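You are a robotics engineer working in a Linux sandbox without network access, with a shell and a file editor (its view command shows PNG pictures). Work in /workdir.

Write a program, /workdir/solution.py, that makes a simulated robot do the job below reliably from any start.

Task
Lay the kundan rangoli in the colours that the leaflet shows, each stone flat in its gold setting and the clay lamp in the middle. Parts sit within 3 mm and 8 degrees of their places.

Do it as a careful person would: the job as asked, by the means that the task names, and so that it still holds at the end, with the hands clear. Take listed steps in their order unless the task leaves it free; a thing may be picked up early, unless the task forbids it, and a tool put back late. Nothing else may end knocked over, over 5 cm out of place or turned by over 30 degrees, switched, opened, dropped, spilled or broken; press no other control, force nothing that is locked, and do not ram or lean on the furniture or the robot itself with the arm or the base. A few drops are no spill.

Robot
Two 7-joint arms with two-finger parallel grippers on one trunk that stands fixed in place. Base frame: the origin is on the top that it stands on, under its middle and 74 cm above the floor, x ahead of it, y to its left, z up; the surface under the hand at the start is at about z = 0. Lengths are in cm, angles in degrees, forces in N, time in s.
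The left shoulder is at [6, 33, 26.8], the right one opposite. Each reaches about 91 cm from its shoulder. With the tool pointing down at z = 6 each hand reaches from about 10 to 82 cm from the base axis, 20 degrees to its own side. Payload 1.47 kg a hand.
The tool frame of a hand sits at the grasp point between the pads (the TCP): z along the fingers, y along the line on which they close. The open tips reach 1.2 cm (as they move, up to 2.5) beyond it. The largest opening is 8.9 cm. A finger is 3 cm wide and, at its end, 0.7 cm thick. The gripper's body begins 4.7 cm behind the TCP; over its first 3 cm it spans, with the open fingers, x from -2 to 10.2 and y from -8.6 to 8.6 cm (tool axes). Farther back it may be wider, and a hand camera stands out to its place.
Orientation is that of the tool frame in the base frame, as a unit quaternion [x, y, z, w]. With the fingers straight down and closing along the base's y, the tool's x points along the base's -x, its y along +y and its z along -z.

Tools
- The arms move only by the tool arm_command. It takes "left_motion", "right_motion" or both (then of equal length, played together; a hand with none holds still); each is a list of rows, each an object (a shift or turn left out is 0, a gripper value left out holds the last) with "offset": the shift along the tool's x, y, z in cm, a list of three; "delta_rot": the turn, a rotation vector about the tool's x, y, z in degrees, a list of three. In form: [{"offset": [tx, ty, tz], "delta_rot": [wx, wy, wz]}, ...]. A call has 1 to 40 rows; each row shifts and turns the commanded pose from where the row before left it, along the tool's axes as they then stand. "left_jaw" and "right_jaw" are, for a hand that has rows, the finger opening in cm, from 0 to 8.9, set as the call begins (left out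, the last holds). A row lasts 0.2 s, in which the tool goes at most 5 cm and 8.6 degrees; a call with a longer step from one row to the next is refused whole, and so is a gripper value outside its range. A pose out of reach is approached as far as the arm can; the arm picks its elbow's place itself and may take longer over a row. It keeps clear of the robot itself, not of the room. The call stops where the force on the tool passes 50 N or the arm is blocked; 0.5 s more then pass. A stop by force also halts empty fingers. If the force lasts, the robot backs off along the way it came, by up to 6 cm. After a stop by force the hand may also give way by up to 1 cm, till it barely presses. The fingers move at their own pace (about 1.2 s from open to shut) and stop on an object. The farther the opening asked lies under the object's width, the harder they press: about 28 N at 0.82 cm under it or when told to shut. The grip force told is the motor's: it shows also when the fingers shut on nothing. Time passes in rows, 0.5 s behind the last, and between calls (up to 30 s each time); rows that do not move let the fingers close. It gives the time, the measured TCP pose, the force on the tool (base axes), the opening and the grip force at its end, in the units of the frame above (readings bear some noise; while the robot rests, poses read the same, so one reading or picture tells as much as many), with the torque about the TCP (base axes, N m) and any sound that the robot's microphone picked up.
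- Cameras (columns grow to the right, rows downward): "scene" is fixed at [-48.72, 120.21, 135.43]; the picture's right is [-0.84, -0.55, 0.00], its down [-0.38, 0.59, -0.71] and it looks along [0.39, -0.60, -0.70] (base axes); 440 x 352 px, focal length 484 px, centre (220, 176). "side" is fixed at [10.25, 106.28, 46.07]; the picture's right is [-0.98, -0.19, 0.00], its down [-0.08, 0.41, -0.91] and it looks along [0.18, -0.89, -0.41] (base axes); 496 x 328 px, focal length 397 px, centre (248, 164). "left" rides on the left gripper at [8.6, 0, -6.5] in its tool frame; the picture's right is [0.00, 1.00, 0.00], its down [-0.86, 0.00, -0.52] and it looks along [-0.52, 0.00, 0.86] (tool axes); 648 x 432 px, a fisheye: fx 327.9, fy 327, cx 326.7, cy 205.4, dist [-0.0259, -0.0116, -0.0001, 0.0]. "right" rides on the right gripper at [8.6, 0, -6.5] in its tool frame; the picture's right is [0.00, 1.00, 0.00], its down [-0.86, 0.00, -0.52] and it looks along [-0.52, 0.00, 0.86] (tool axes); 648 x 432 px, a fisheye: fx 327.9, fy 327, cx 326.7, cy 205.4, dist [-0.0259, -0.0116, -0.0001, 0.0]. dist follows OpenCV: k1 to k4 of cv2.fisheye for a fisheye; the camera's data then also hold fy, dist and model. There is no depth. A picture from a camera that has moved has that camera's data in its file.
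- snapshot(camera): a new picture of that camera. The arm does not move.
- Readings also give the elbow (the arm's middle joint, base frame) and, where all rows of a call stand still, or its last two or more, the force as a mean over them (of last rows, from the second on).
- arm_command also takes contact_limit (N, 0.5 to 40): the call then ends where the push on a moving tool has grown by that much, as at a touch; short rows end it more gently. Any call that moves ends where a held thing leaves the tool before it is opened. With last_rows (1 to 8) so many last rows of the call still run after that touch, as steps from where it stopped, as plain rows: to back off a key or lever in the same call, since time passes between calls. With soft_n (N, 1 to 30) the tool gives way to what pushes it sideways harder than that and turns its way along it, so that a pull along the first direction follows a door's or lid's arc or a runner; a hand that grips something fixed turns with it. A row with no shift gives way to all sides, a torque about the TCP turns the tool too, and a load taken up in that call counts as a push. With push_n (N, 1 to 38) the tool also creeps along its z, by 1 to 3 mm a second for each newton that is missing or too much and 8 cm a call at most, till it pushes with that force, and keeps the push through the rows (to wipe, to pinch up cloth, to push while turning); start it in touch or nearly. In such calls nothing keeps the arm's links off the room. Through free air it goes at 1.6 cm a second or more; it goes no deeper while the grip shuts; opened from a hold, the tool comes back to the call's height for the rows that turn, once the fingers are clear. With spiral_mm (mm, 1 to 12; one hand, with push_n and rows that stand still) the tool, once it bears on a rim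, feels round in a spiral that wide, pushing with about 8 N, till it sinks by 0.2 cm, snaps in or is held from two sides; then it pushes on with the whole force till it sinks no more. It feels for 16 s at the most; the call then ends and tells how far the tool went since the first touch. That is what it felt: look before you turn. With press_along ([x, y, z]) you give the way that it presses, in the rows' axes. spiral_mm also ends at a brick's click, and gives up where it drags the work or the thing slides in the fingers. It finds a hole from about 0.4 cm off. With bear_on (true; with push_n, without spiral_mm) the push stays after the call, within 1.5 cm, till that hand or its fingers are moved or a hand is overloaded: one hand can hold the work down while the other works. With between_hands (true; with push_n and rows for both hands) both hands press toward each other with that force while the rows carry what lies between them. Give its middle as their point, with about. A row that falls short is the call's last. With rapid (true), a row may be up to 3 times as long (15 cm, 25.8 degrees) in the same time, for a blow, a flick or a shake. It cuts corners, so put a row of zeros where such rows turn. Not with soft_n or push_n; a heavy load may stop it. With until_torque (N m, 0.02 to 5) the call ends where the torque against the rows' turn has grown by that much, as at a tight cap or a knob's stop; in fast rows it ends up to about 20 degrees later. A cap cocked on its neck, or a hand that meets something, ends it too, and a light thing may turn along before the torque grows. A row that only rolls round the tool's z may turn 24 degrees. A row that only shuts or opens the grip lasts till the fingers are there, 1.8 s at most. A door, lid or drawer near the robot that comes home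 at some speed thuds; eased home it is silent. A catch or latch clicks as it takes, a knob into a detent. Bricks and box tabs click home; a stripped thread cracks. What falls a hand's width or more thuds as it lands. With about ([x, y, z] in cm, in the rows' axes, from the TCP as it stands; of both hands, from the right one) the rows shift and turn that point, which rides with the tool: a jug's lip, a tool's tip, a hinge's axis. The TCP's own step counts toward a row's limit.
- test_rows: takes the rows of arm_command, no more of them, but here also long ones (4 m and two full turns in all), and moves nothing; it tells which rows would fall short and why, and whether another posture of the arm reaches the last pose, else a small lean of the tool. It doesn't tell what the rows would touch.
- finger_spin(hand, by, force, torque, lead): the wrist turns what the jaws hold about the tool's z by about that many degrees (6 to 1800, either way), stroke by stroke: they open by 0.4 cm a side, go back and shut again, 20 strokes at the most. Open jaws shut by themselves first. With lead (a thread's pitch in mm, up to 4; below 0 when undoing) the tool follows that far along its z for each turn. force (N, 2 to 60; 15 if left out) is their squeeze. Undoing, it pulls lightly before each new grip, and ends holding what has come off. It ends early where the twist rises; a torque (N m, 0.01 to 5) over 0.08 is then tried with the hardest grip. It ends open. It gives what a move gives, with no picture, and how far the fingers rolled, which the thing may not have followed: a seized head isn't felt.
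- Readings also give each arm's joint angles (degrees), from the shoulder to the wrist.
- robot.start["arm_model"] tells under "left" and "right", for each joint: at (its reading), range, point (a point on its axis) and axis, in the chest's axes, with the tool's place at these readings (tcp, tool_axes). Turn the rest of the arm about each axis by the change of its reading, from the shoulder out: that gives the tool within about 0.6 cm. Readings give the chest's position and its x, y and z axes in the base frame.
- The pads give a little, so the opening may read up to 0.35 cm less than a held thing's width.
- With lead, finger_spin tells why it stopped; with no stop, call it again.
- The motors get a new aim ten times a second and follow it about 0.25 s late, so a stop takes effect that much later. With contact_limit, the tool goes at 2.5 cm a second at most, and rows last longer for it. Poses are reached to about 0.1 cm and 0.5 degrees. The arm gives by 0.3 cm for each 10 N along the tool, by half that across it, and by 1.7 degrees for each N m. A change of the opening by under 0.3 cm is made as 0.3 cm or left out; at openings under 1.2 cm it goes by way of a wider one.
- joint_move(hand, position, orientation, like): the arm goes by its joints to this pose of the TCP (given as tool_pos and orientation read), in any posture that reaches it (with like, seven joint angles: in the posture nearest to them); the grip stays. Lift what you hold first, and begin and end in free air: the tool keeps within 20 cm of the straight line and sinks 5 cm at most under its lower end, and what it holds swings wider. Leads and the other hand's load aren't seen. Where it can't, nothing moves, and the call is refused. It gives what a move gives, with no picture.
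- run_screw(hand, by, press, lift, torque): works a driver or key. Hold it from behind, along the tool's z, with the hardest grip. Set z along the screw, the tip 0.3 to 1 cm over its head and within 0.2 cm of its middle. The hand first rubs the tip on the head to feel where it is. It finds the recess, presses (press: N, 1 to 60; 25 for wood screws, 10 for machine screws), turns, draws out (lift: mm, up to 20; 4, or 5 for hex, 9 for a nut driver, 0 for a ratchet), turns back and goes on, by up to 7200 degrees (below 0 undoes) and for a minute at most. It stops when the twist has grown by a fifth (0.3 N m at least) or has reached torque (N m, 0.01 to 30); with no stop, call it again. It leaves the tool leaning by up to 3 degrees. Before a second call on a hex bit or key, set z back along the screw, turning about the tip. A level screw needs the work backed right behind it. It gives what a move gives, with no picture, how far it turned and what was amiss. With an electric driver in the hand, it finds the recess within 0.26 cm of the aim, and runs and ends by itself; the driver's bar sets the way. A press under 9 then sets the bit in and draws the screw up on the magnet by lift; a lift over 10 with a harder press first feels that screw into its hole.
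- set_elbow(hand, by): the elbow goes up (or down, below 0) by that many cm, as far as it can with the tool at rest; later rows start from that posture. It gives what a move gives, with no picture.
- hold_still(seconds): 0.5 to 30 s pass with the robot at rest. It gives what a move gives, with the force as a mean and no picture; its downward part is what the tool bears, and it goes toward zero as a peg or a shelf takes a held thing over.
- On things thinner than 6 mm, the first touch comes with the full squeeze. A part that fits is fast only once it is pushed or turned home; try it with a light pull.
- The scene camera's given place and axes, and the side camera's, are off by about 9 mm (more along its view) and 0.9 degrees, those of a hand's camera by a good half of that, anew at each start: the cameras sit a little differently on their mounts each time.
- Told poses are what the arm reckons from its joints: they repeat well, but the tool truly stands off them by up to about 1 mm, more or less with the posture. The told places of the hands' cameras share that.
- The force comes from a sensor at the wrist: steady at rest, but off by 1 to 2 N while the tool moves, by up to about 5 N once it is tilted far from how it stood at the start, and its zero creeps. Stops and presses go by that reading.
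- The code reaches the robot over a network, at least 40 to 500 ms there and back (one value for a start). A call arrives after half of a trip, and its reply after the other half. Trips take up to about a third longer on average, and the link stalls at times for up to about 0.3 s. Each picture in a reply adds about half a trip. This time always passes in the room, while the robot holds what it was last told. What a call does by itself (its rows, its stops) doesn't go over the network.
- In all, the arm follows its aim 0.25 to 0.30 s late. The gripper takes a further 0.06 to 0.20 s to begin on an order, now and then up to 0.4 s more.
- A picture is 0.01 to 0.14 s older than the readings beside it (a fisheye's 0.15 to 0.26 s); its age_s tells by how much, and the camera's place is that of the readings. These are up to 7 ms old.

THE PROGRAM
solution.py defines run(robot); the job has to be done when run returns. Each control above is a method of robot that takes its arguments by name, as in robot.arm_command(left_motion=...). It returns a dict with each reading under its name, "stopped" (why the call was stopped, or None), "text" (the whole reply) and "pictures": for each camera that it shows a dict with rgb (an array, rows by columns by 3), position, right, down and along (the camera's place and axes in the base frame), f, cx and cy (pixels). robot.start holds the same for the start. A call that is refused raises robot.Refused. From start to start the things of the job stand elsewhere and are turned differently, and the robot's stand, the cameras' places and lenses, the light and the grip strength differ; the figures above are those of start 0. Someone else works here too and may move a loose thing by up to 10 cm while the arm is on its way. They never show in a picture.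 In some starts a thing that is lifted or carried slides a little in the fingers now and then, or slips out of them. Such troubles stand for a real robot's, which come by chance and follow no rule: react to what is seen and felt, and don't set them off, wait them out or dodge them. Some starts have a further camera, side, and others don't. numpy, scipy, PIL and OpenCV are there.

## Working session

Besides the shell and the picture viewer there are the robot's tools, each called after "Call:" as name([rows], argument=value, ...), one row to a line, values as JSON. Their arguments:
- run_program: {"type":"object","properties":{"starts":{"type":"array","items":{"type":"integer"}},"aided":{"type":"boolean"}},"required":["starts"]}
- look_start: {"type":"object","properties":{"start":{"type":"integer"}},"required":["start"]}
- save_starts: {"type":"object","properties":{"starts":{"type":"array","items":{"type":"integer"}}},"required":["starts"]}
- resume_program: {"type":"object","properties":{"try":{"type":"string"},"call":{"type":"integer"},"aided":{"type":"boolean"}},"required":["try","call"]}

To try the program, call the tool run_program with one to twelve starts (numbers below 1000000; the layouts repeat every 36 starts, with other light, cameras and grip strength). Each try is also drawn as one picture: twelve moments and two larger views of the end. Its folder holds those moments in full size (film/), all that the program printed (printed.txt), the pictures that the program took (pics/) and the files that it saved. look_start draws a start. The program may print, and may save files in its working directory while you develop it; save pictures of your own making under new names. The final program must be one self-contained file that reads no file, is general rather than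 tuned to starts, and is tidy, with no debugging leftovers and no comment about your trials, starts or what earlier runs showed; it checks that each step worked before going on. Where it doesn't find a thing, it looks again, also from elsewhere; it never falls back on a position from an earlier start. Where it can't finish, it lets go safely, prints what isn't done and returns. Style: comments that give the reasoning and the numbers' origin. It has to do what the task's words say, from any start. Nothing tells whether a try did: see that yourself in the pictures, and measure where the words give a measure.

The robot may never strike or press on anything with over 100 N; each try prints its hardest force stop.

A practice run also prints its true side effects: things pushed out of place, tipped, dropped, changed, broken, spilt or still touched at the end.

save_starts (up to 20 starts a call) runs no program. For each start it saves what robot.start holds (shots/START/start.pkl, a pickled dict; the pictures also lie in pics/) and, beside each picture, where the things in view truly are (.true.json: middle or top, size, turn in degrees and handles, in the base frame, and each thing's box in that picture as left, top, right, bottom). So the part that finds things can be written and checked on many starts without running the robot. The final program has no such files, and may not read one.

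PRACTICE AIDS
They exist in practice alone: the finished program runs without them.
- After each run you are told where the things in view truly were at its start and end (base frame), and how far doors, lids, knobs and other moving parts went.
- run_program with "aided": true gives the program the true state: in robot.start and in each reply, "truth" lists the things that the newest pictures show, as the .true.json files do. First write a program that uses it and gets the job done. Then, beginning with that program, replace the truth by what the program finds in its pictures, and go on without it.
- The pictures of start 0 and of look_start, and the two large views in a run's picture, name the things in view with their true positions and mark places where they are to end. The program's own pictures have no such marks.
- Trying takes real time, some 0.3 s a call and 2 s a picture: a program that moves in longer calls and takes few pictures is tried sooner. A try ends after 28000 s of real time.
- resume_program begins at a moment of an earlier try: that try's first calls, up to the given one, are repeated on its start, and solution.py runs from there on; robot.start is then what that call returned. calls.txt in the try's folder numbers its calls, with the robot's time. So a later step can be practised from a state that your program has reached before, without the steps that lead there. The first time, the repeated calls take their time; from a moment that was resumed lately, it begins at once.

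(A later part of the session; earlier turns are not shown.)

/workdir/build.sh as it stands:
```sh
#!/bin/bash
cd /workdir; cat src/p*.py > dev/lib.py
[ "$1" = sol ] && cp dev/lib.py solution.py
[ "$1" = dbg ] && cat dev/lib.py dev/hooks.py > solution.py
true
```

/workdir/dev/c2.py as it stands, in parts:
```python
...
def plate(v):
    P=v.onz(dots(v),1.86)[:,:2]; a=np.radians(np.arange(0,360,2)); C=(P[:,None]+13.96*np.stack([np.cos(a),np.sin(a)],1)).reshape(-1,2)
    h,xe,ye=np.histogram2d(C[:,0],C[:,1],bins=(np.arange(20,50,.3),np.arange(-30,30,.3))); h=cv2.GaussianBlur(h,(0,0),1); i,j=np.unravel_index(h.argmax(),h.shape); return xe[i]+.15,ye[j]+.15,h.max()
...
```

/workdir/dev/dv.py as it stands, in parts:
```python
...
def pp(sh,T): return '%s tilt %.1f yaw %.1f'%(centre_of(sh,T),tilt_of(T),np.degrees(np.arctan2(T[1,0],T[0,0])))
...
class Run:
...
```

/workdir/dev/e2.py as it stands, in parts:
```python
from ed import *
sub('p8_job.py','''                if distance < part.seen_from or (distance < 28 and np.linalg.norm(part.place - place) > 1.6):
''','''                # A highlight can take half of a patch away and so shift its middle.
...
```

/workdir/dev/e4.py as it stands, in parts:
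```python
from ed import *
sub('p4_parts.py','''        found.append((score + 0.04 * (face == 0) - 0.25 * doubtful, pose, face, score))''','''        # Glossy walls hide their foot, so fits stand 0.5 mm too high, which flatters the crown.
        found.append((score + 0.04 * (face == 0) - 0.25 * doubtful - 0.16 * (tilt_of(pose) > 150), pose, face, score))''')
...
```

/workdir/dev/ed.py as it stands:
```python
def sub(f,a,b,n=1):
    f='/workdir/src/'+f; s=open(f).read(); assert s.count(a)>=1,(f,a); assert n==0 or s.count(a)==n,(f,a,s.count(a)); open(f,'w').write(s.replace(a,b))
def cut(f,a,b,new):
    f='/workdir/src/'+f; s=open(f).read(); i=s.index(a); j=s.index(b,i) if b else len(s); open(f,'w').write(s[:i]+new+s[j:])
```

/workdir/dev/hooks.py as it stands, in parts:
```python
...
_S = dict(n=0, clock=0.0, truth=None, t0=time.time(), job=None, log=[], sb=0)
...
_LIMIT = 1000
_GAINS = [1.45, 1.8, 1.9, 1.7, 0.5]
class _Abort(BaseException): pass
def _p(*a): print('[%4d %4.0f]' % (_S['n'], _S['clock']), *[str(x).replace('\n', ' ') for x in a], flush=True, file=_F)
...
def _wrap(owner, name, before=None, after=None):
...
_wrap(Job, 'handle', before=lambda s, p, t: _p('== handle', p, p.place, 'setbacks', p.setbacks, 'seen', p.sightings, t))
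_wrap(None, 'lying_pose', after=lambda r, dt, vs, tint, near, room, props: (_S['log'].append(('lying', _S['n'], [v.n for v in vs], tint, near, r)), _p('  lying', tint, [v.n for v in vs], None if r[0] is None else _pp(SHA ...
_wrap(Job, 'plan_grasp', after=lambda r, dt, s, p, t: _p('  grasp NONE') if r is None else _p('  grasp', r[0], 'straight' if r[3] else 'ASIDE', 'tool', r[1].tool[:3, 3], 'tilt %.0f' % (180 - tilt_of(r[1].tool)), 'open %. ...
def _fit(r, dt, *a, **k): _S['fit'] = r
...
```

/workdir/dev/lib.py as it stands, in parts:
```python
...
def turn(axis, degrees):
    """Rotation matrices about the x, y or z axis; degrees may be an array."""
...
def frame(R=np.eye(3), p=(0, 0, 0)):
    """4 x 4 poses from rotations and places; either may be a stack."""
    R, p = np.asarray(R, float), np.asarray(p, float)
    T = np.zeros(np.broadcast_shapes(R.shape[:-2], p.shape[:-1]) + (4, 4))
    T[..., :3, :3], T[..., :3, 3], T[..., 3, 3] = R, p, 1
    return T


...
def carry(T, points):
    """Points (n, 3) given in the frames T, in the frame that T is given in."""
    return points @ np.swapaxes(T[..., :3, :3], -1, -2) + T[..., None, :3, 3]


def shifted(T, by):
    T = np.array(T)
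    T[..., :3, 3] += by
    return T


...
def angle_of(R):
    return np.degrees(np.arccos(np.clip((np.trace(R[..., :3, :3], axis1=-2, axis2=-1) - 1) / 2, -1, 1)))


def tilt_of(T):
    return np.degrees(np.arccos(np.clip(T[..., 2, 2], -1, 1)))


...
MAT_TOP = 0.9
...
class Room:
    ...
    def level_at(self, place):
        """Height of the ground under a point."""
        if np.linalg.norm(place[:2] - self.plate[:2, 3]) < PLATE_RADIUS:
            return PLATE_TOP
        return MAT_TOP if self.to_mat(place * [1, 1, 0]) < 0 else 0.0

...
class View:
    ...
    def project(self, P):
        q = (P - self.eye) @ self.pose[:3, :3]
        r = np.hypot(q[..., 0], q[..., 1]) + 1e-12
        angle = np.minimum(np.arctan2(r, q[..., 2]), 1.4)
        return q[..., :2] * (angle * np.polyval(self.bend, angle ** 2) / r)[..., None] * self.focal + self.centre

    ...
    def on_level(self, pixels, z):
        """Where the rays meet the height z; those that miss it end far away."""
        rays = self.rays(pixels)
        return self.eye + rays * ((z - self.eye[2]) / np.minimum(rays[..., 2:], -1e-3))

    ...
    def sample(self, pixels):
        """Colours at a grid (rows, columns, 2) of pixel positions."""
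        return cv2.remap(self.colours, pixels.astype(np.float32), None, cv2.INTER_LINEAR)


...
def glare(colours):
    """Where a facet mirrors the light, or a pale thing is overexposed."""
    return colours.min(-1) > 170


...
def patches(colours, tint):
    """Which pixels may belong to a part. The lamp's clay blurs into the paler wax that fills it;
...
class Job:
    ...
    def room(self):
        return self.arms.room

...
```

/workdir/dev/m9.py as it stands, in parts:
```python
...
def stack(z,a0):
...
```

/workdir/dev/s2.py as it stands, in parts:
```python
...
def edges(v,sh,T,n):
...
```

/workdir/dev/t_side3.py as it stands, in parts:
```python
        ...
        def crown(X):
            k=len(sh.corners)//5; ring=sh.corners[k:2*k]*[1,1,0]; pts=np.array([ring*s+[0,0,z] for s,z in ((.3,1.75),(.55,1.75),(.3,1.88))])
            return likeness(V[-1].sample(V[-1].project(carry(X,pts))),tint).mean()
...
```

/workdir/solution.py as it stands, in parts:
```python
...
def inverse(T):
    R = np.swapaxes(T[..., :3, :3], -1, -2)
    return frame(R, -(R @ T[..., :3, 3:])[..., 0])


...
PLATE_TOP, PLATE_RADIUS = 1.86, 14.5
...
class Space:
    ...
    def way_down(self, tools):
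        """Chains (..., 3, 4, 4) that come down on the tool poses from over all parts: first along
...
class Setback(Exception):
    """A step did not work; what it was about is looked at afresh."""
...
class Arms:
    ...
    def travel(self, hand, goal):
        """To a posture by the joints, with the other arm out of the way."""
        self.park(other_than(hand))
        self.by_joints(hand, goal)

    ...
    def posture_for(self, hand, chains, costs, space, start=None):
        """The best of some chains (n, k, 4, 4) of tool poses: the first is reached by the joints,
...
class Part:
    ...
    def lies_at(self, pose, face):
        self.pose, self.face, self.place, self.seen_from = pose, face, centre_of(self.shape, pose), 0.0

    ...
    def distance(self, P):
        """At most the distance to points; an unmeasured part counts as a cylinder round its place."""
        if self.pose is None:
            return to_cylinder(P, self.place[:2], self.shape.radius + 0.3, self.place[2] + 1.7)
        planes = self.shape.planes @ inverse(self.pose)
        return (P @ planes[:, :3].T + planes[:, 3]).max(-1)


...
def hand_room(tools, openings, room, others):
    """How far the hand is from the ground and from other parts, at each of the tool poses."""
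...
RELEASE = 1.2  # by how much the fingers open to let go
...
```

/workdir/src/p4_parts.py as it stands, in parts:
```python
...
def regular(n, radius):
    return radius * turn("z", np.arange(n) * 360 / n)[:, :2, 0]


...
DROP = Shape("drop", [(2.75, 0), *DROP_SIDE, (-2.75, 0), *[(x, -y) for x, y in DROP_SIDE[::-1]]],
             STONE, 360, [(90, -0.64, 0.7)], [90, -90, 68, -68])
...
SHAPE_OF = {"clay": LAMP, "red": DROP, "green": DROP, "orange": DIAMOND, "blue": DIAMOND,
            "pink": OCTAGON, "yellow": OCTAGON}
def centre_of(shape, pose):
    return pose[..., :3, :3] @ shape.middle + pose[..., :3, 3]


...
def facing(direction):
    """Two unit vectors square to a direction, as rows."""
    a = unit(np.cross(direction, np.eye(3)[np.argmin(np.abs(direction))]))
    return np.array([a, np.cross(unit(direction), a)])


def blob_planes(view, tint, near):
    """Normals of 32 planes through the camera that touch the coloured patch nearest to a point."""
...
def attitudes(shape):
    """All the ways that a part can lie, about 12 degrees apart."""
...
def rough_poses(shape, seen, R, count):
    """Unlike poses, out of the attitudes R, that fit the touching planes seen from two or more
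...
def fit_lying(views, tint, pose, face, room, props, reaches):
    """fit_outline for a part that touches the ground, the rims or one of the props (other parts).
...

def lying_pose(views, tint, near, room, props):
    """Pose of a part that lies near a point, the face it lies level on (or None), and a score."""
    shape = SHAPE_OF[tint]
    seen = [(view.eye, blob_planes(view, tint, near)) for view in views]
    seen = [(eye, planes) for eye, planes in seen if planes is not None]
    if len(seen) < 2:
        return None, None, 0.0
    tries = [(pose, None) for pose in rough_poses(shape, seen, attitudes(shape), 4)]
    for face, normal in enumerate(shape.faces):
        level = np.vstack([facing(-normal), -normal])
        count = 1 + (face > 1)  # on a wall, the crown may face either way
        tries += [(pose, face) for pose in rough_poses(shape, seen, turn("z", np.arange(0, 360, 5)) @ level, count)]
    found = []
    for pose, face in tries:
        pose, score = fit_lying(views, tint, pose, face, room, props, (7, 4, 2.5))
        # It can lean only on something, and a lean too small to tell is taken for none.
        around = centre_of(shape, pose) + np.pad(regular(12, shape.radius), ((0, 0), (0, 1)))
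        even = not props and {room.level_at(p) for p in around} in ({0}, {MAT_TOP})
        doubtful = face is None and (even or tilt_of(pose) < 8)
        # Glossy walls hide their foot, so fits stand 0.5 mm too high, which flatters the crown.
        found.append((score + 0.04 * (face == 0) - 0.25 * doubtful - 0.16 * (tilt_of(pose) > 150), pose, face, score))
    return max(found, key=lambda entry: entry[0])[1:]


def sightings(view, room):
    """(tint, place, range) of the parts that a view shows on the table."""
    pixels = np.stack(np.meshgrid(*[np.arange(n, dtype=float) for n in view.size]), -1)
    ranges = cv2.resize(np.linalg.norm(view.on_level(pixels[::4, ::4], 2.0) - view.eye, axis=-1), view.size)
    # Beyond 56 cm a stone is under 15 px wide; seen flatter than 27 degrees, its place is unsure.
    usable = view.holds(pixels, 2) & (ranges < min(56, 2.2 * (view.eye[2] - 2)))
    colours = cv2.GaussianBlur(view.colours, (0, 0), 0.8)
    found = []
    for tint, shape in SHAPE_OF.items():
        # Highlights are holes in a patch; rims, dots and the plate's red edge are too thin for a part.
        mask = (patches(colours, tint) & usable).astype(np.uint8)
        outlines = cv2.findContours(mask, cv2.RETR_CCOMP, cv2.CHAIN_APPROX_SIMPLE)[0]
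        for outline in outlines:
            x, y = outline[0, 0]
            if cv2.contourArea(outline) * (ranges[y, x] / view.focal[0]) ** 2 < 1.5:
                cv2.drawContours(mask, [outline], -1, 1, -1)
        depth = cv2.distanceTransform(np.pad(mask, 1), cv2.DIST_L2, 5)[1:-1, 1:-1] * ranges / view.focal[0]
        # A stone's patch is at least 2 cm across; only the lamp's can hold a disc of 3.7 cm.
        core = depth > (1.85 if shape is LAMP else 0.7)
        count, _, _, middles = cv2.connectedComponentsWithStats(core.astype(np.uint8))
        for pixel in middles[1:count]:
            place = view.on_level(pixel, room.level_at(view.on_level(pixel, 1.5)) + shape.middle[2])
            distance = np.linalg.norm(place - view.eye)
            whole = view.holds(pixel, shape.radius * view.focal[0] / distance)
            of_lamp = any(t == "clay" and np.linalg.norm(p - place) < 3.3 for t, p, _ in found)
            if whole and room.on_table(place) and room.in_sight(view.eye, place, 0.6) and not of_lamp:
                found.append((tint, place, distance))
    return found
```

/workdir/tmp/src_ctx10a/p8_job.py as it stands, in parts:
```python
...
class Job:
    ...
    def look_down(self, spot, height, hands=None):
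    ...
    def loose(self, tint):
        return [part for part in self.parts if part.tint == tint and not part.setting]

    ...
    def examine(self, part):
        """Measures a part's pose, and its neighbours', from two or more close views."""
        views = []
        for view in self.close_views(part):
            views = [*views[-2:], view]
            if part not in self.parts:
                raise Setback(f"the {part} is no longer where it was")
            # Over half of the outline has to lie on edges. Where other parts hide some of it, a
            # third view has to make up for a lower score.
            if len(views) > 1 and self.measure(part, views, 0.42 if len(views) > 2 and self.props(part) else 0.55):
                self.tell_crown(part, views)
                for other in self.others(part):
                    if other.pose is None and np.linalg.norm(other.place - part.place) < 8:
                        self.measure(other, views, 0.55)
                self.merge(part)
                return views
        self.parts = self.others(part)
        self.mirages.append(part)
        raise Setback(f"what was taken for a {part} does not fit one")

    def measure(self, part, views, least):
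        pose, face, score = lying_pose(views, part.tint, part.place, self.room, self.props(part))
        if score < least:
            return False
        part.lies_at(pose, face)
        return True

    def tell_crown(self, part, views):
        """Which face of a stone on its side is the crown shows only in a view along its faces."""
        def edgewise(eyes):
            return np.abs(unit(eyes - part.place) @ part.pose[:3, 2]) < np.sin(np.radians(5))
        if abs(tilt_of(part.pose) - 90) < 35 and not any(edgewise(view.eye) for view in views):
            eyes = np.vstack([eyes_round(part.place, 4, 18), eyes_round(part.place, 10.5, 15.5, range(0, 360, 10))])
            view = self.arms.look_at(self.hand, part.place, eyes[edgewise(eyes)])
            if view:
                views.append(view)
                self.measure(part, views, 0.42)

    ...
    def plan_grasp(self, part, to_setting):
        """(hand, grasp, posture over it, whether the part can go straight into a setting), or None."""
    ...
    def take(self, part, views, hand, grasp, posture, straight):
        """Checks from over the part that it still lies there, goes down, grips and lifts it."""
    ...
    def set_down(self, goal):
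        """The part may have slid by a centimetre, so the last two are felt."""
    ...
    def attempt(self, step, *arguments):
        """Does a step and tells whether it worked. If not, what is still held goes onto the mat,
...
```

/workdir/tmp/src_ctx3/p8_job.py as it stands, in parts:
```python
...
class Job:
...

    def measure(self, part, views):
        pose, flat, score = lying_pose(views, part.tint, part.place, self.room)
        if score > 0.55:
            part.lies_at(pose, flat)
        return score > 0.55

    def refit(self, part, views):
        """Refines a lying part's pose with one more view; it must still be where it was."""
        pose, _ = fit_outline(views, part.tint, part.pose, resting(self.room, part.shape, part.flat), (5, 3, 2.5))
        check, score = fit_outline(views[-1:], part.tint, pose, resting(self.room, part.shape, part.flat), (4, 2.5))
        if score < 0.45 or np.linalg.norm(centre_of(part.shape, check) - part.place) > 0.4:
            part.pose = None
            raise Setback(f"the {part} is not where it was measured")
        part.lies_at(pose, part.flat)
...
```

View /workdir/tmp/a.png

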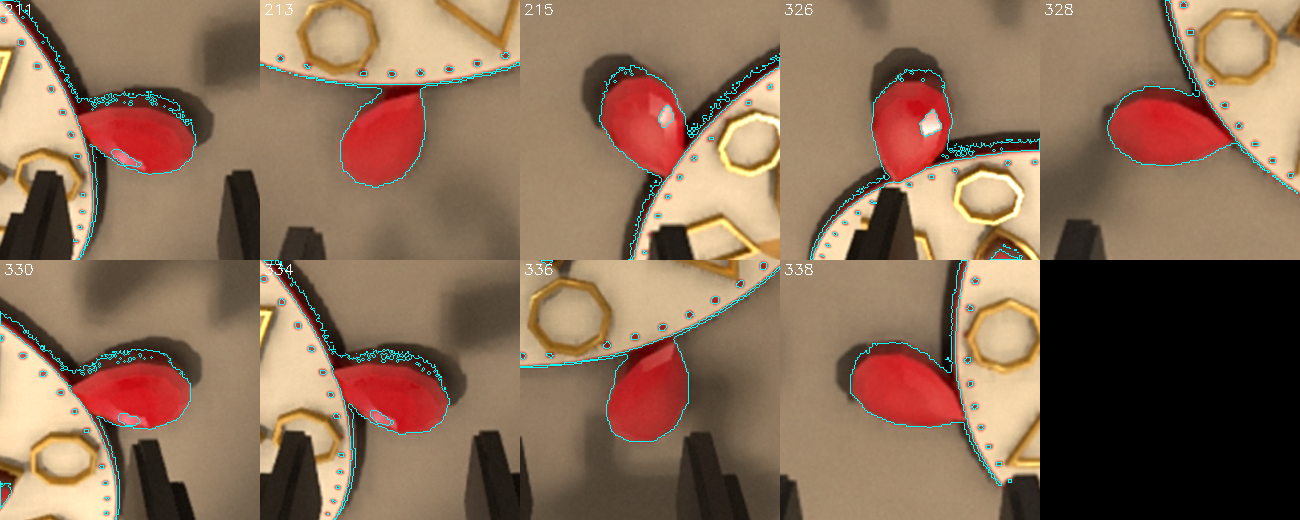

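```bash
cd /workdir && cp -r src tmp/src_ctx10b && cd dev && python3 - <<'E'
from ed import *
cut('p4_parts.py','def lying_pose(','def sightings(','''def level_on(shape, face, step):
    """The attitudes in which a part lies level on one of its faces, step degrees apart."""
    normal = shape.faces[face]
    return turn("z", np.arange(0, 360, step)) @ np.vstack([facing(-normal), -normal])


def hull_guesses(views, tint, near):
    """Pairs (pose, face) that fit the hull of a part's patch; a leaning part has no face."""
    shape = SHAPE_OF[tint]
    seen = [(view.eye, blob_planes(view, tint, near)) for view in views]
    seen = [(eye, planes) for eye, planes in seen if planes is not None]
    if len(seen) < 2:
        return []
    guesses = [(pose, None) for pose in rough_poses(shape, seen, attitudes(shape), 4)]
    for face in range(len(shape.faces)):
        count = 1 + (face > 1)  # on a wall, the crown may face either way
        guesses += [(pose, face) for pose in rough_poses(shape, seen, level_on(shape, face, 5), count)]
    return guesses


def stencil_guesses(views, tint, near, room):
    """Pairs (pose, face) for a part whose patch runs into another, such as a twin's or the plate's
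    red edge: level poses whose silhouettes are full of the tint and have little of it around them."""
    shape, n = SHAPE_OF[tint], 141
    grid = np.stack(np.meshgrid(*[np.arange(n) - n // 2] * 2, [0]), -1)[:, :, 0] / 10  # 1 px a mm
    colours = [view.sample(view.project(near + grid)) for view in views]
    tinted = [np.maximum(patches(seen, tint), 0.6 * glare(seen)).astype(np.float32) for seen in colours]
    guesses = []
    for face in range(len(shape.faces)):
        found = []
        for R in level_on(shape, face, 10):
            pose = frame(R, near - R @ shape.middle)
            pose[2, 3] += room.level_at(near) - carry(pose, shape.corners)[:, 2].min()
            full = free = 0
            for view, image in zip(views, tinted):
                corners = view.on_level(view.project(carry(pose, shape.corners)), near[2]) - near
                hull = cv2.convexHull((10 * corners[:, :2] + n / 2).astype(np.int32))
                inside = cv2.fillConvexPoly(np.zeros((n, n), np.float32), hull, 1)
                around = cv2.dilate(inside, np.ones((7, 7))) - inside
                full = full + cv2.filter2D(image, -1, inside / inside.sum()) / len(views)
                free = free + cv2.filter2D(1 - image, -1, around / around.sum()) / len(views)
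            match = (3 * full + free) * (full > 0.85) * (np.linalg.norm(grid, axis=-1) < 3)
            found.append((match.max(), shifted(pose, grid.reshape(-1, 3)[match.argmax()])))
        match, pose = max(found, key=lambda entry: entry[0])
        guesses += [(pose, face), (pose, None)] * int(match > 0)
    return guesses


def lying_pose(views, tint, guesses, room, props):
    """The best of some guesses once fitted: the pose, the face it lies level on (or None), a score."""
    shape = SHAPE_OF[tint]
    found = [(-np.inf, None, None, 0.0)]
    for pose, face in guesses:
        pose, score = fit_lying(views, tint, pose, face, room, props, (7, 4, 2.5))
        # It can lean only on something, and a lean too small to tell is taken for none.
        around = centre_of(shape, pose) + np.pad(regular(12, shape.radius), ((0, 0), (0, 1)))
        even = not props and {room.level_at(p) for p in around} in ({0}, {MAT_TOP})
        doubtful = face is None and (even or tilt_of(pose) < 8)
        # Glossy walls hide their foot, so fits stand 0.5 mm too high, which flatters the crown.
        found.append((score + 0.04 * (face == 0) - 0.25 * doubtful - 0.16 * (tilt_of(pose) > 150), pose, face, score))
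    return max(found, key=lambda entry: entry[0])[1:]


''')
E
cd .. && ./build.sh && cd dev && cat > stencil.py <<'E'
from dv import *
import time
R=Run('035_start1006')
for e in R.log:
    if e[0]=='lying' and e[3]=='red' and e[1] in (213,215,328,330,336,338):
        V=[R.view(n) for n in e[2]]; t=time.process_time(); G=stencil_guesses(V,'red',e[4],R.room); t1=time.process_time()-t
        T,f,s=lying_pose(V,'red',G,R.room,[]); print(e[1],len(G),T is not None and pp(DROP,T),f,'%.2f'%s,'old %.2f'%e[5][2],'cpu %.1f %.1f'%(t1,time.process_time()-t))
# all other low-scoring fits, and a sample of good ones
rng=np.random.default_rng(0); agree=[]
for d in sorted(glob.glob('/workdir/runs/035_*')):
    R=Run(d.split('/')[-1]); out=[]
    for e in R.log:
        if e[0]!='lying' or not(e[5][2]<.55 or rng.random()<.12): continue
        V=[R.view(n) for n in e[2]]; G=stencil_guesses(V,e[3],e[4],R.room); T,f,s=lying_pose(V,e[3],G,R.room,[]); sh=SHAPE_OF[e[3]]
        if e[5][2]<.55: out.append('%d%s:%.2f>%.2f'%(e[1],e[3][0],e[5][2],s))
        else: agree.append((e[3],e[5][1],f,e[5][2],s,9 if T is None else np.linalg.norm(centre_of(sh,T)-centre_of(sh,e[5][0])),0 if T is None else angle_of(T[:3,:3].T@e[5][0][:3,:3]@sh.turns).min()))
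    print(d[-4:],' '.join(out))
print(len(agree),'good fits; differing:')
for a in agree:
    if a[5]>.15 or (a[6]>4 and a[0]!='clay'): print(a[:3],np.array(a[3:]))
E
python3 stencil.py
```

```text
213 12 [37.15  0.41  2.03] tilt 0.0 yaw 67.6 0 0.70 old 0.20 cpu 1.9 2.4
215 12 [37.14  0.4   2.01] tilt 0.0 yaw 67.6 0 0.66 old 0.20 cpu 2.9 3.5
328 12 [37.22  0.65  1.94] tilt 0.0 yaw 61.9 0 0.68 old 0.15 cpu 2.0 2.4
330 12 [37.22  0.64  1.97] tilt 0.1 yaw 61.9 0 0.68 old 0.22 cpu 3.0 3.6
336 12 [37.25  0.6   1.96] tilt 0.1 yaw 61.9 0 0.69 old 0.23 cpu 2.0 2.4
338 12 [37.24  0.62  1.95] tilt 0.1 yaw 62.3 0 0.71 old 0.63 cpu 2.9 3.5
1000 102y:0.00>0.00 102p:0.00>0.00
1001 
1003 267y:0.00>0.84
1004 50y:0.00>0.00 52y:0.00>0.00 54y:0.00>0.00 58y:0.00>0.00 60y:0.28>0.00 62y:0.23>0.00 66y:0.40>0.00 68y:0.28>0.00 70y:0.00>0.00 74y:0.00>0.00 76y:0.31>0.00 78y:0.00>0.00 82y:0.00>0.00 84y:0.00>0.00 89o:0.20>0.00 106p:0.00>0.43 452o:0.41>0.00
1006 50b:0.00>0.00 52b:0.00>0.00 56b:0.00>0.00 58b:0.00>0.00 213r:0.20>0.70 215r:0.20>0.66 328r:0.15>0.68 330r:0.22>0.68 336r:0.23>0.69 459b:0.00>0.00 461b:0.00>0.00
1007 51y:0.00>0.00 57y:0.38>0.00 59y:0.27>0.00 61y:0.00>0.00 66y:0.00>0.00 68y:0.00>0.00 70y:0.26>0.00 74y:0.00>0.00 76y:0.00>0.00 80y:0.00>0.00 82y:0.26>0.00 86y:0.31>0.00 88y:0.17>0.00
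1009 49y:0.42>0.00 51y:0.32>0.00 53y:0.00>0.00 57y:0.00>0.00 59y:0.32>0.00 64y:0.00>0.00 66y:0.00>0.00 68y:0.32>0.00 72y:0.34>0.00 74y:0.37>0.00 76y:0.00>0.00 80y:0.33>0.00 82y:0.29>0.00 86y:0.00>0.00 88y:0.24>0.00 92y:0.00>0.00 94y:0.00>0.00 96y:0.00>0.00 111o:0.22>0.00 300b:0.00>0.00 302b:0.00>0.00
1010 131g:0.30>0.35
1073 
t234 98p:0.00>0.00 149b:0.00>0.00 151b:0.00>0.00 153b:0.00>0.00
33 good fits; differing:
('orange', 0, None) [0.8 0.  9.  0. ]
('green', 0, None) [0.71 0.   9.   0.  ]
('yellow', 0, 0) [ 0.88  0.74  0.03 12.07]
('pink', None, None) [ 0.8   0.63  0.11 67.37]
('red', 0, 4) [  0.81   0.27   0.68 166.51]
('pink', 2, None) [0.87 0.   9.   0.  ]
('pink', 2, None) [0.87 0.   9.   0.  ]
('orange', 0, None) [0.72 0.   9.   0.  ]
('orange', 0, None) [0.77 0.   9.   0.  ]
('pink', 1, None) [0.87 0.   9.   0.  ]
('orange', 0, None) [0.75 0.   9.   0.  ]
('orange', 0, None) [0.73 0.   9.   0.  ]
```

```bash
cd /workdir/dev && python3 - <<'E'
from ed import *
sub('p4_parts.py','(full > 0.85)','(full > 0.8)')
sub('p8_job.py','''            # Over half of the outline has to lie on edges. Where other parts hide some of it, a
            # third view has to make up for a lower score.
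            if len(views) > 1 and self.measure(part, views, 0.42 if len(views) > 2 and self.props(part) else 0.55):
''','''            if len(views) > 1 and self.measure(part, views):
''')
sub('p8_job.py','self.measure(other, views, 0.55)','self.measure(other, views[-2:])')
sub('p8_job.py','self.measure(part, views, 0.42)','self.measure(part, views)')
cut('p8_job.py','    def measure(self','    def tell_crown','''    def measure(self, part, views):
        """Whether a pose is found with over half of its outline on edges. Where other parts hide
        some of it or blend with it, a third view has to make up for a lower score."""
        props = self.props(part)
        for guess, hindered in ((hull_guesses, props), (stencil_guesses, True)):
            pose, face, score = lying_pose(views, part.tint, guess(views, part.tint, part.place, self.room),
                                           self.room, props)
            if score > (0.42 if hindered and len(views) > 2 else 0.55):
                part.lies_at(pose, face)
                return True
        return False

''')
sub('p4_parts.py','def hull_guesses(views, tint, near):','def hull_guesses(views, tint, near, room):')
s=open('hooks.py').read()
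s=s.replace("_GAINS = [1.45, 1.8, 1.9, 1.7, 0.5]","_GAINS = [1]")
s=s.replace("lambda r, dt, vs, tint, near, room, props: (_S['log'].append(('lying', _S['n'], [v.n for v in vs], tint, near, r)), _p('  lying', tint,","lambda r, dt, vs, tint, g, room, props: (_S['log'].append(('lying', _S['n'], [v.n for v in vs], tint, _S['near'], r)), _p('  lying', _S['how'], tint,")
s=s.replace("_wrap(Job, 'plan_grasp'","_wrap(None, 'hull_guesses', before=lambda v, t, near, *a: _S.update(near=near, how='hull'))\n_wrap(None, 'stencil_guesses', before=lambda v, t, near, *a: _S.update(near=near, how='STENCIL'))\n_wrap(Job, 'plan_grasp'",1)
open('hooks.py','w').write(s)
E
cat > stage_touch.py <<'E'

def _touching(job, tint):
    rng = job.arms.rng; arms = job.arms; x0, x1, y0, y1 = job.room.mat
    inner = lambda p: min(p[0] - x0, x1 - p[0], p[1] - y0, y1 - p[1])
    L = sorted(job.loose(tint), key=lambda p: -inner(p.place))
    if len(L) < 2: return
    A = L[0]; B = min(L[1:], key=lambda p: np.linalg.norm(p.place - A.place))
    job.examine(A)
    if A.face != 0: return
    views = job.examine(B); plan = job.plan_grasp(B, True)
    if not plan or not plan[3]: return
    job.take(B, views, *plan)
    poses = []
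    for _ in range(150):
        u = turn('z', rng.uniform(0, 360))[:, 0]; R = turn('z', rng.uniform(0, 360))
        if rng.random() < .5: R = A.pose[:3, :3] @ turn('z', 180 * rng.integers(2))
        for d in np.arange(7, 1, -.03):
            T = frame(R, A.pose[:3, 3] * [1, 1, 0] + d * u + [0, 0, MAT_TOP])
            if min(A.distance(carry(T, B.shape.skin)).min(), (carry(inverse(T) @ A.pose, A.shape.skin) @ B.shape.planes[:, :3].T + B.shape.planes[:, 3]).max(-1).min()) < .1: break
        P = carry(T, B.shape.corners)
        if min(inner(p) for p in P) > 0 and np.linalg.norm(P[:, :2] - job.room.plate[:2, 3], axis=1).min() > PLATE_RADIUS + .1 and all(o is A or o.distance(P).min() > .3 for o in job.parts): poses.append(T)
    tools = np.array(poses) @ inverse(job.gripped)
    g, c = hand_room(tools, [job.grip.width + RELEASE], job.room, job.parts); good = (g > 0) & (c > .3)
    space = arms.space(job.hand); best = arms.posture_for(job.hand, space.way_down(tools[good]), rng.random(good.sum()) * 60, space)
    if best is None: raise Setback('stage: no room')
    arms.travel(job.hand, best[2]); job.set_down(tools[good][best[1]])
    job.parts = [p for p in job.parts if p is not A and p is not B]
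    _p('STAGED', tint, A.place); job.look_down(A.place, 32)
_do_step = Job.do_step
def _step(job, shape):
    if not _S.get('staged'):
        _S['staged'] = 1
        for tint in ('red', 'green', 'orange', 'blue', 'pink', 'yellow'): job.attempt(_touching, job, tint)
        _p('STAGE DONE')
    _do_step(job, shape)
Job.do_step = _step
_LIMIT = 1200
E
cd .. && ./build.sh dbg && cat dev/stage_touch.py >> solution.py && python3 -c "import solution" && rm -f log.txt
```

```text
(no output)
```

Call:
run_program(starts=[1011,1012,1013,1014], aided=true)

```text
start 1011: the program ran to its end; ended at 1361 s after 650 calls; force stops 0; side effects: none; picture: runs/036_start1011/film.png
truly, at the start (base frame, cm): drop stone middle [40.3, -28.5, 1.9], turned -74.0 degrees; drop stone middle [23.9, 19.4, 1.9], turned 130.0 degrees; drop stone middle [6.7, -20.5, 1.0], turned 177.0 degrees; drop stone middle [19.8, 28.3, 1.9], turned 176.0 degrees; drop stone middle [41.5, 16.7, 1.9], turned -155.0 degrees; drop stone middle [9.7, 13.9, 1.0], turned 59.0 degrees; diamond stone middle [10.6, -11.1, 1.0], turned 99.0 degrees; diamond stone middle [33.4, -37.2, 1.9], turned 81.0 degrees; diamond stone middle [47.7, -27.2, 1.9], turned -137.0 degrees; diamond stone middle [33.2, 39.1, 1.5], turned -165.0 degrees; diamond stone middle [50.2, 27.7, 1.9], turned 102.0 degrees; diamond stone middle [49.3, -33.9, 1.9], turned -88.0 degrees; octagon stone middle [16.8, -26.1, 1.3], turned 80.0 degrees; octagon stone middle [21.8, -48.3, 1.0], turned 12.0 degrees; octagon stone middle [39.4, 42.8, 1.0], turned 129.0 degrees; octagon stone middle [45.6, 36.4, 1.9], turned -116.0 degrees
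truly, at the end (base frame, cm): drop stone middle [34.5, -9.9, 2.8], turned -90.0 degrees; drop stone middle [28.5, -6.4, 2.8], turned -150.0 degrees; drop stone middle [28.4, 0.5, 2.8], turned 150.0 degrees; drop stone middle [34.5, 3.9, 2.8], turned 90.0 degrees; drop stone middle [40.5, 0.5, 2.8], turned 30.0 degrees; drop stone middle [40.5, -6.5, 2.8], turned -30.0 degrees; diamond stone middle [23.8, -3.0, 2.8], turned 180.0 degrees; diamond stone middle [29.2, -12.3, 2.8], turned 61.0 degrees; diamond stone middle [39.9, 6.3, 2.8], turned -120.0 degrees; diamond stone middle [29.2, 6.2, 2.8], turned -60.0 degrees; diamond stone middle [39.8, -12.3, 2.8], turned -60.0 degrees; diamond stone middle [45.2, -3.0, 2.8], turned 0.0 degrees; octagon stone middle [34.5, -15.4, 2.8], turned 90.0 degrees; octagon stone middle [45.2, -9.2, 2.8], turned -120.0 degrees; octagon stone middle [23.8, 3.1, 2.8], turned 15.0 degrees; octagon stone middle [34.5, 9.3, 2.8], turned 90.0 degrees
gain 1 laid 19 setbacks 8 calls 650 real 1553

start 1012: the program ran to its end; ended at 1691 s after 725 calls; force stops 0; side effects: none; picture: runs/036_start1012/film.png
truly, at the start (base frame, cm): drop stone middle [46.6, -12.1, 1.9], turned -158.0 degrees; drop stone middle [34.3, 46.5, 1.9], turned -20.0 degrees; drop stone middle [4.0, -17.0, 1.0], turned -64.0 degrees; drop stone middle [23.4, 28.9, 1.9], turned -86.0 degrees; drop stone middle [11.2, 20.5, 1.0], turned -135.0 degrees; drop stone middle [39.0, 27.2, 1.9], turned -82.0 degrees; diamond stone middle [43.3, -19.3, 1.9], turned -4.0 degrees; diamond stone middle [23.5, -14.7, 1.9], turned -34.0 degrees; diamond stone middle [23.8, -32.9, 1.9], turned 112.0 degrees; diamond stone middle [48.9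, 46.4, 1.9], turned -66.0 degrees; diamond stone middle [45.7, 29.1, 1.9], turned 63.0 degrees; diamond stone middle [53.4, -18.1, 1.3], turned -69.0 degrees; octagon stone middle [29.1, -40.6, 1.0], turned -115.0 degrees; octagon stone middle [12.2, -6.4, 1.0], turned -40.0 degrees; octagon stone middle [24.4, 39.6, 1.9], turned -179.0 degrees; octagon stone middle [50.4, 36.1, 1.9], turned 141.0 degrees
truly, at the end (base frame, cm): drop stone middle [34.5, 0.1, 2.8], turned -90.0 degrees; drop stone middle [28.5, 3.5, 2.8], turned -150.0 degrees; drop stone middle [28.5, 10.4, 2.8], turned 150.0 degrees; drop stone middle [34.5, 14.0, 2.8], turned 90.0 degrees; drop stone middle [40.5, 10.5, 2.8], turned 30.0 degrees; drop stone middle [40.5, 3.5, 2.8], turned -30.0 degrees; diamond stone middle [39.9, -2.2, 2.8], turned -60.0 degrees; diamond stone middle [29.1, -2.3, 2.8], turned 60.0 degrees; diamond stone middle [23.8, 7.0, 2.8], turned 0.0 degrees; diamond stone middle [29.2, 16.2, 2.8], turned 120.0 degrees; diamond stone middle [39.9, 16.2, 2.8], turned 60.0 degrees; diamond stone middle [45.2, 7.0, 2.8], turned 180.0 degrees; octagon stone middle [34.5, -5.3, 2.8], turned 45.0 degrees; octagon stone middle [45.1, 0.9, 2.8], turned -76.0 degrees; octagon stone middle [45.2, 13.2, 2.8], turned 30.0 degrees; octagon stone middle [23.9, 0.8, 2.8], turned -105.0 degrees
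gain 1 laid 19 setbacks 10 calls 725 real 1887

start 1013: the program ran to its end; ended at 1364 s after 594 calls; force stops 0; side effects: none; picture: runs/036_start1013/film.png
truly, at the start (base frame, cm): drop stone middle [13.2, -19.5, 1.6], turned 108.0 degrees; drop stone middle [14.3, 50.9, 1.0], turned 69.0 degrees; drop stone middle [33.0, -27.8, 1.9], turned 93.0 degrees; drop stone middle [39.8, 23.9, 1.9], turned -27.0 degrees; drop stone middle [3.8, 19.9, 1.0], turned 99.0 degrees; drop stone middle [26.1, 49.6, 1.0], turned 80.0 degrees; diamond stone middle [22.1, -20.4, 1.9], turned -86.0 degrees; diamond stone middle [23.8, -41.5, 1.0], turned 36.0 degrees; diamond stone middle [8.1, -8.4, 1.0], turned -153.0 degrees; diamond stone middle [18.4, 33.7, 1.9], turned 175.0 degrees; diamond stone middle [41.6, 31.8, 1.9], turned -151.0 degrees; diamond stone middle [44.0, -32.8, 1.9], turned -8.0 degrees; octagon stone middle [28.4, -21.6, 1.9], turned 104.0 degrees; octagon stone middle [46.9, -24.7, 1.5], turned 78.0 degrees; octagon stone middle [34.4, 47.2, 1.0], turned 169.0 degrees; octagon stone middle [12.6, 42.7, 1.0], turned 129.0 degrees
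truly, at the end (base frame, cm): drop stone middle [29.5, -4.9, 2.8], turned -90.0 degrees; drop stone middle [35.5, -1.5, 2.8], turned -31.0 degrees; drop stone middle [35.5, 5.5, 2.8], turned 30.0 degrees; drop stone middle [29.5, 9.0, 2.8], turned 90.0 degrees; drop stone middle [23.5, 5.4, 2.8], turned 150.0 degrees; drop stone middle [23.5, -1.5, 2.8], turned -150.0 degrees; diamond stone middle [34.9, -7.3, 2.8], turned 120.0 degrees; diamond stone middle [24.2, -7.2, 2.8], turned 60.0 degrees; diamond stone middle [18.8, 2.0, 2.8], turned 0.0 degrees; diamond stone middle [40.2, 2.0, 2.8], turned 0.0 degrees; diamond stone middle [34.8, 11.3, 2.8], turned 60.0 degrees; diamond stone middle [24.1, 11.2, 2.8], turned -60.0 degrees; octagon stone middle [18.8, 8.1, 2.8], turned -75.0 degrees; octagon stone middle [40.2, -4.2, 2.8], turned -30.0 degrees; octagon stone middle [40.1, 8.2, 2.8], turned -16.0 degrees; octagon stone middle [18.9, -4.2, 2.8], turned -105.0 degrees
gain 1 laid 19 setbacks 2 calls 594 real 1557

start 1014: the program ran to its end; ended at 1670 s after 669 calls; force stops 0; side effects: none; picture: runs/036_start1014/film.png
truly, at the start (base frame, cm): drop stone middle [27.8, -48.6, 1.0], turned -166.0 degrees; drop stone middle [43.0, 29.8, 1.9], turned 107.0 degrees; drop stone middle [35.1, -25.6, 1.9], turned -64.0 degrees; drop stone middle [36.4, 39.3, 1.5], turned 177.0 degrees; drop stone middle [36.0, 32.9, 1.9], turned -153.0 degrees; drop stone middle [30.7, 18.8, 1.9], turned -28.0 degrees; diamond stone middle [43.4, -45.3, 1.4], turned 6.0 degrees; diamond stone middle [19.7, -45.9, 1.4], turned -127.0 degrees; diamond stone middle [20.2, -28.6, 1.9], turned 86.0 degrees; diamond stone middle [25.1, 30.4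, 1.9], turned 107.0 degrees; diamond stone middle [6.7, 12.0, 1.0], turned -44.0 degrees; diamond stone middle [37.6, -38.8, 1.9], turned -100.0 degrees; octagon stone middle [7.2, -13.4, 1.0], turned -109.0 degrees; octagon stone middle [14.5, -27.9, 1.9], turned -30.0 degrees; octagon stone middle [44.1, 17.1, 1.9], turned 78.0 degrees; octagon stone middle [30.1, 45.0, 1.0], turned -121.0 degrees
truly, at the end (base frame, cm): drop stone middle [29.5, -10.0, 2.8], turned -90.0 degrees; drop stone middle [35.5, -6.4, 2.8], turned -30.0 degrees; drop stone middle [23.5, 0.5, 2.8], turned 150.0 degrees; drop stone middle [23.5, -6.5, 2.8], turned -150.0 degrees; drop stone middle [35.6, 0.5, 2.8], turned 30.0 degrees; drop stone middle [29.5, 4.0, 2.8], turned 90.0 degrees; diamond stone middle [34.8, 6.3, 2.8], turned -120.0 degrees; diamond stone middle [40.2, -3.0, 2.8], turned 180.0 degrees; diamond stone middle [34.8, -12.3, 2.8], turned 120.0 degrees; diamond stone middle [24.1, -12.3, 2.8], turned -120.0 degrees; diamond stone middle [18.8, -3.0, 2.8], turned -180.0 degrees; diamond stone middle [24.2, 6.3, 2.8], turned 120.0 degrees; octagon stone middle [40.1, 3.1, 2.8], turned 75.0 degrees; octagon stone middle [40.1, -9.1, 2.8], turned -120.0 degrees; octagon stone middle [29.5, -15.3, 2.8], turned -180.0 degrees; octagon stone middle [29.5, 9.4, 2.8], turned -90.0 degrees
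gain 1 laid 19 setbacks 9 calls 669 real 1867
```

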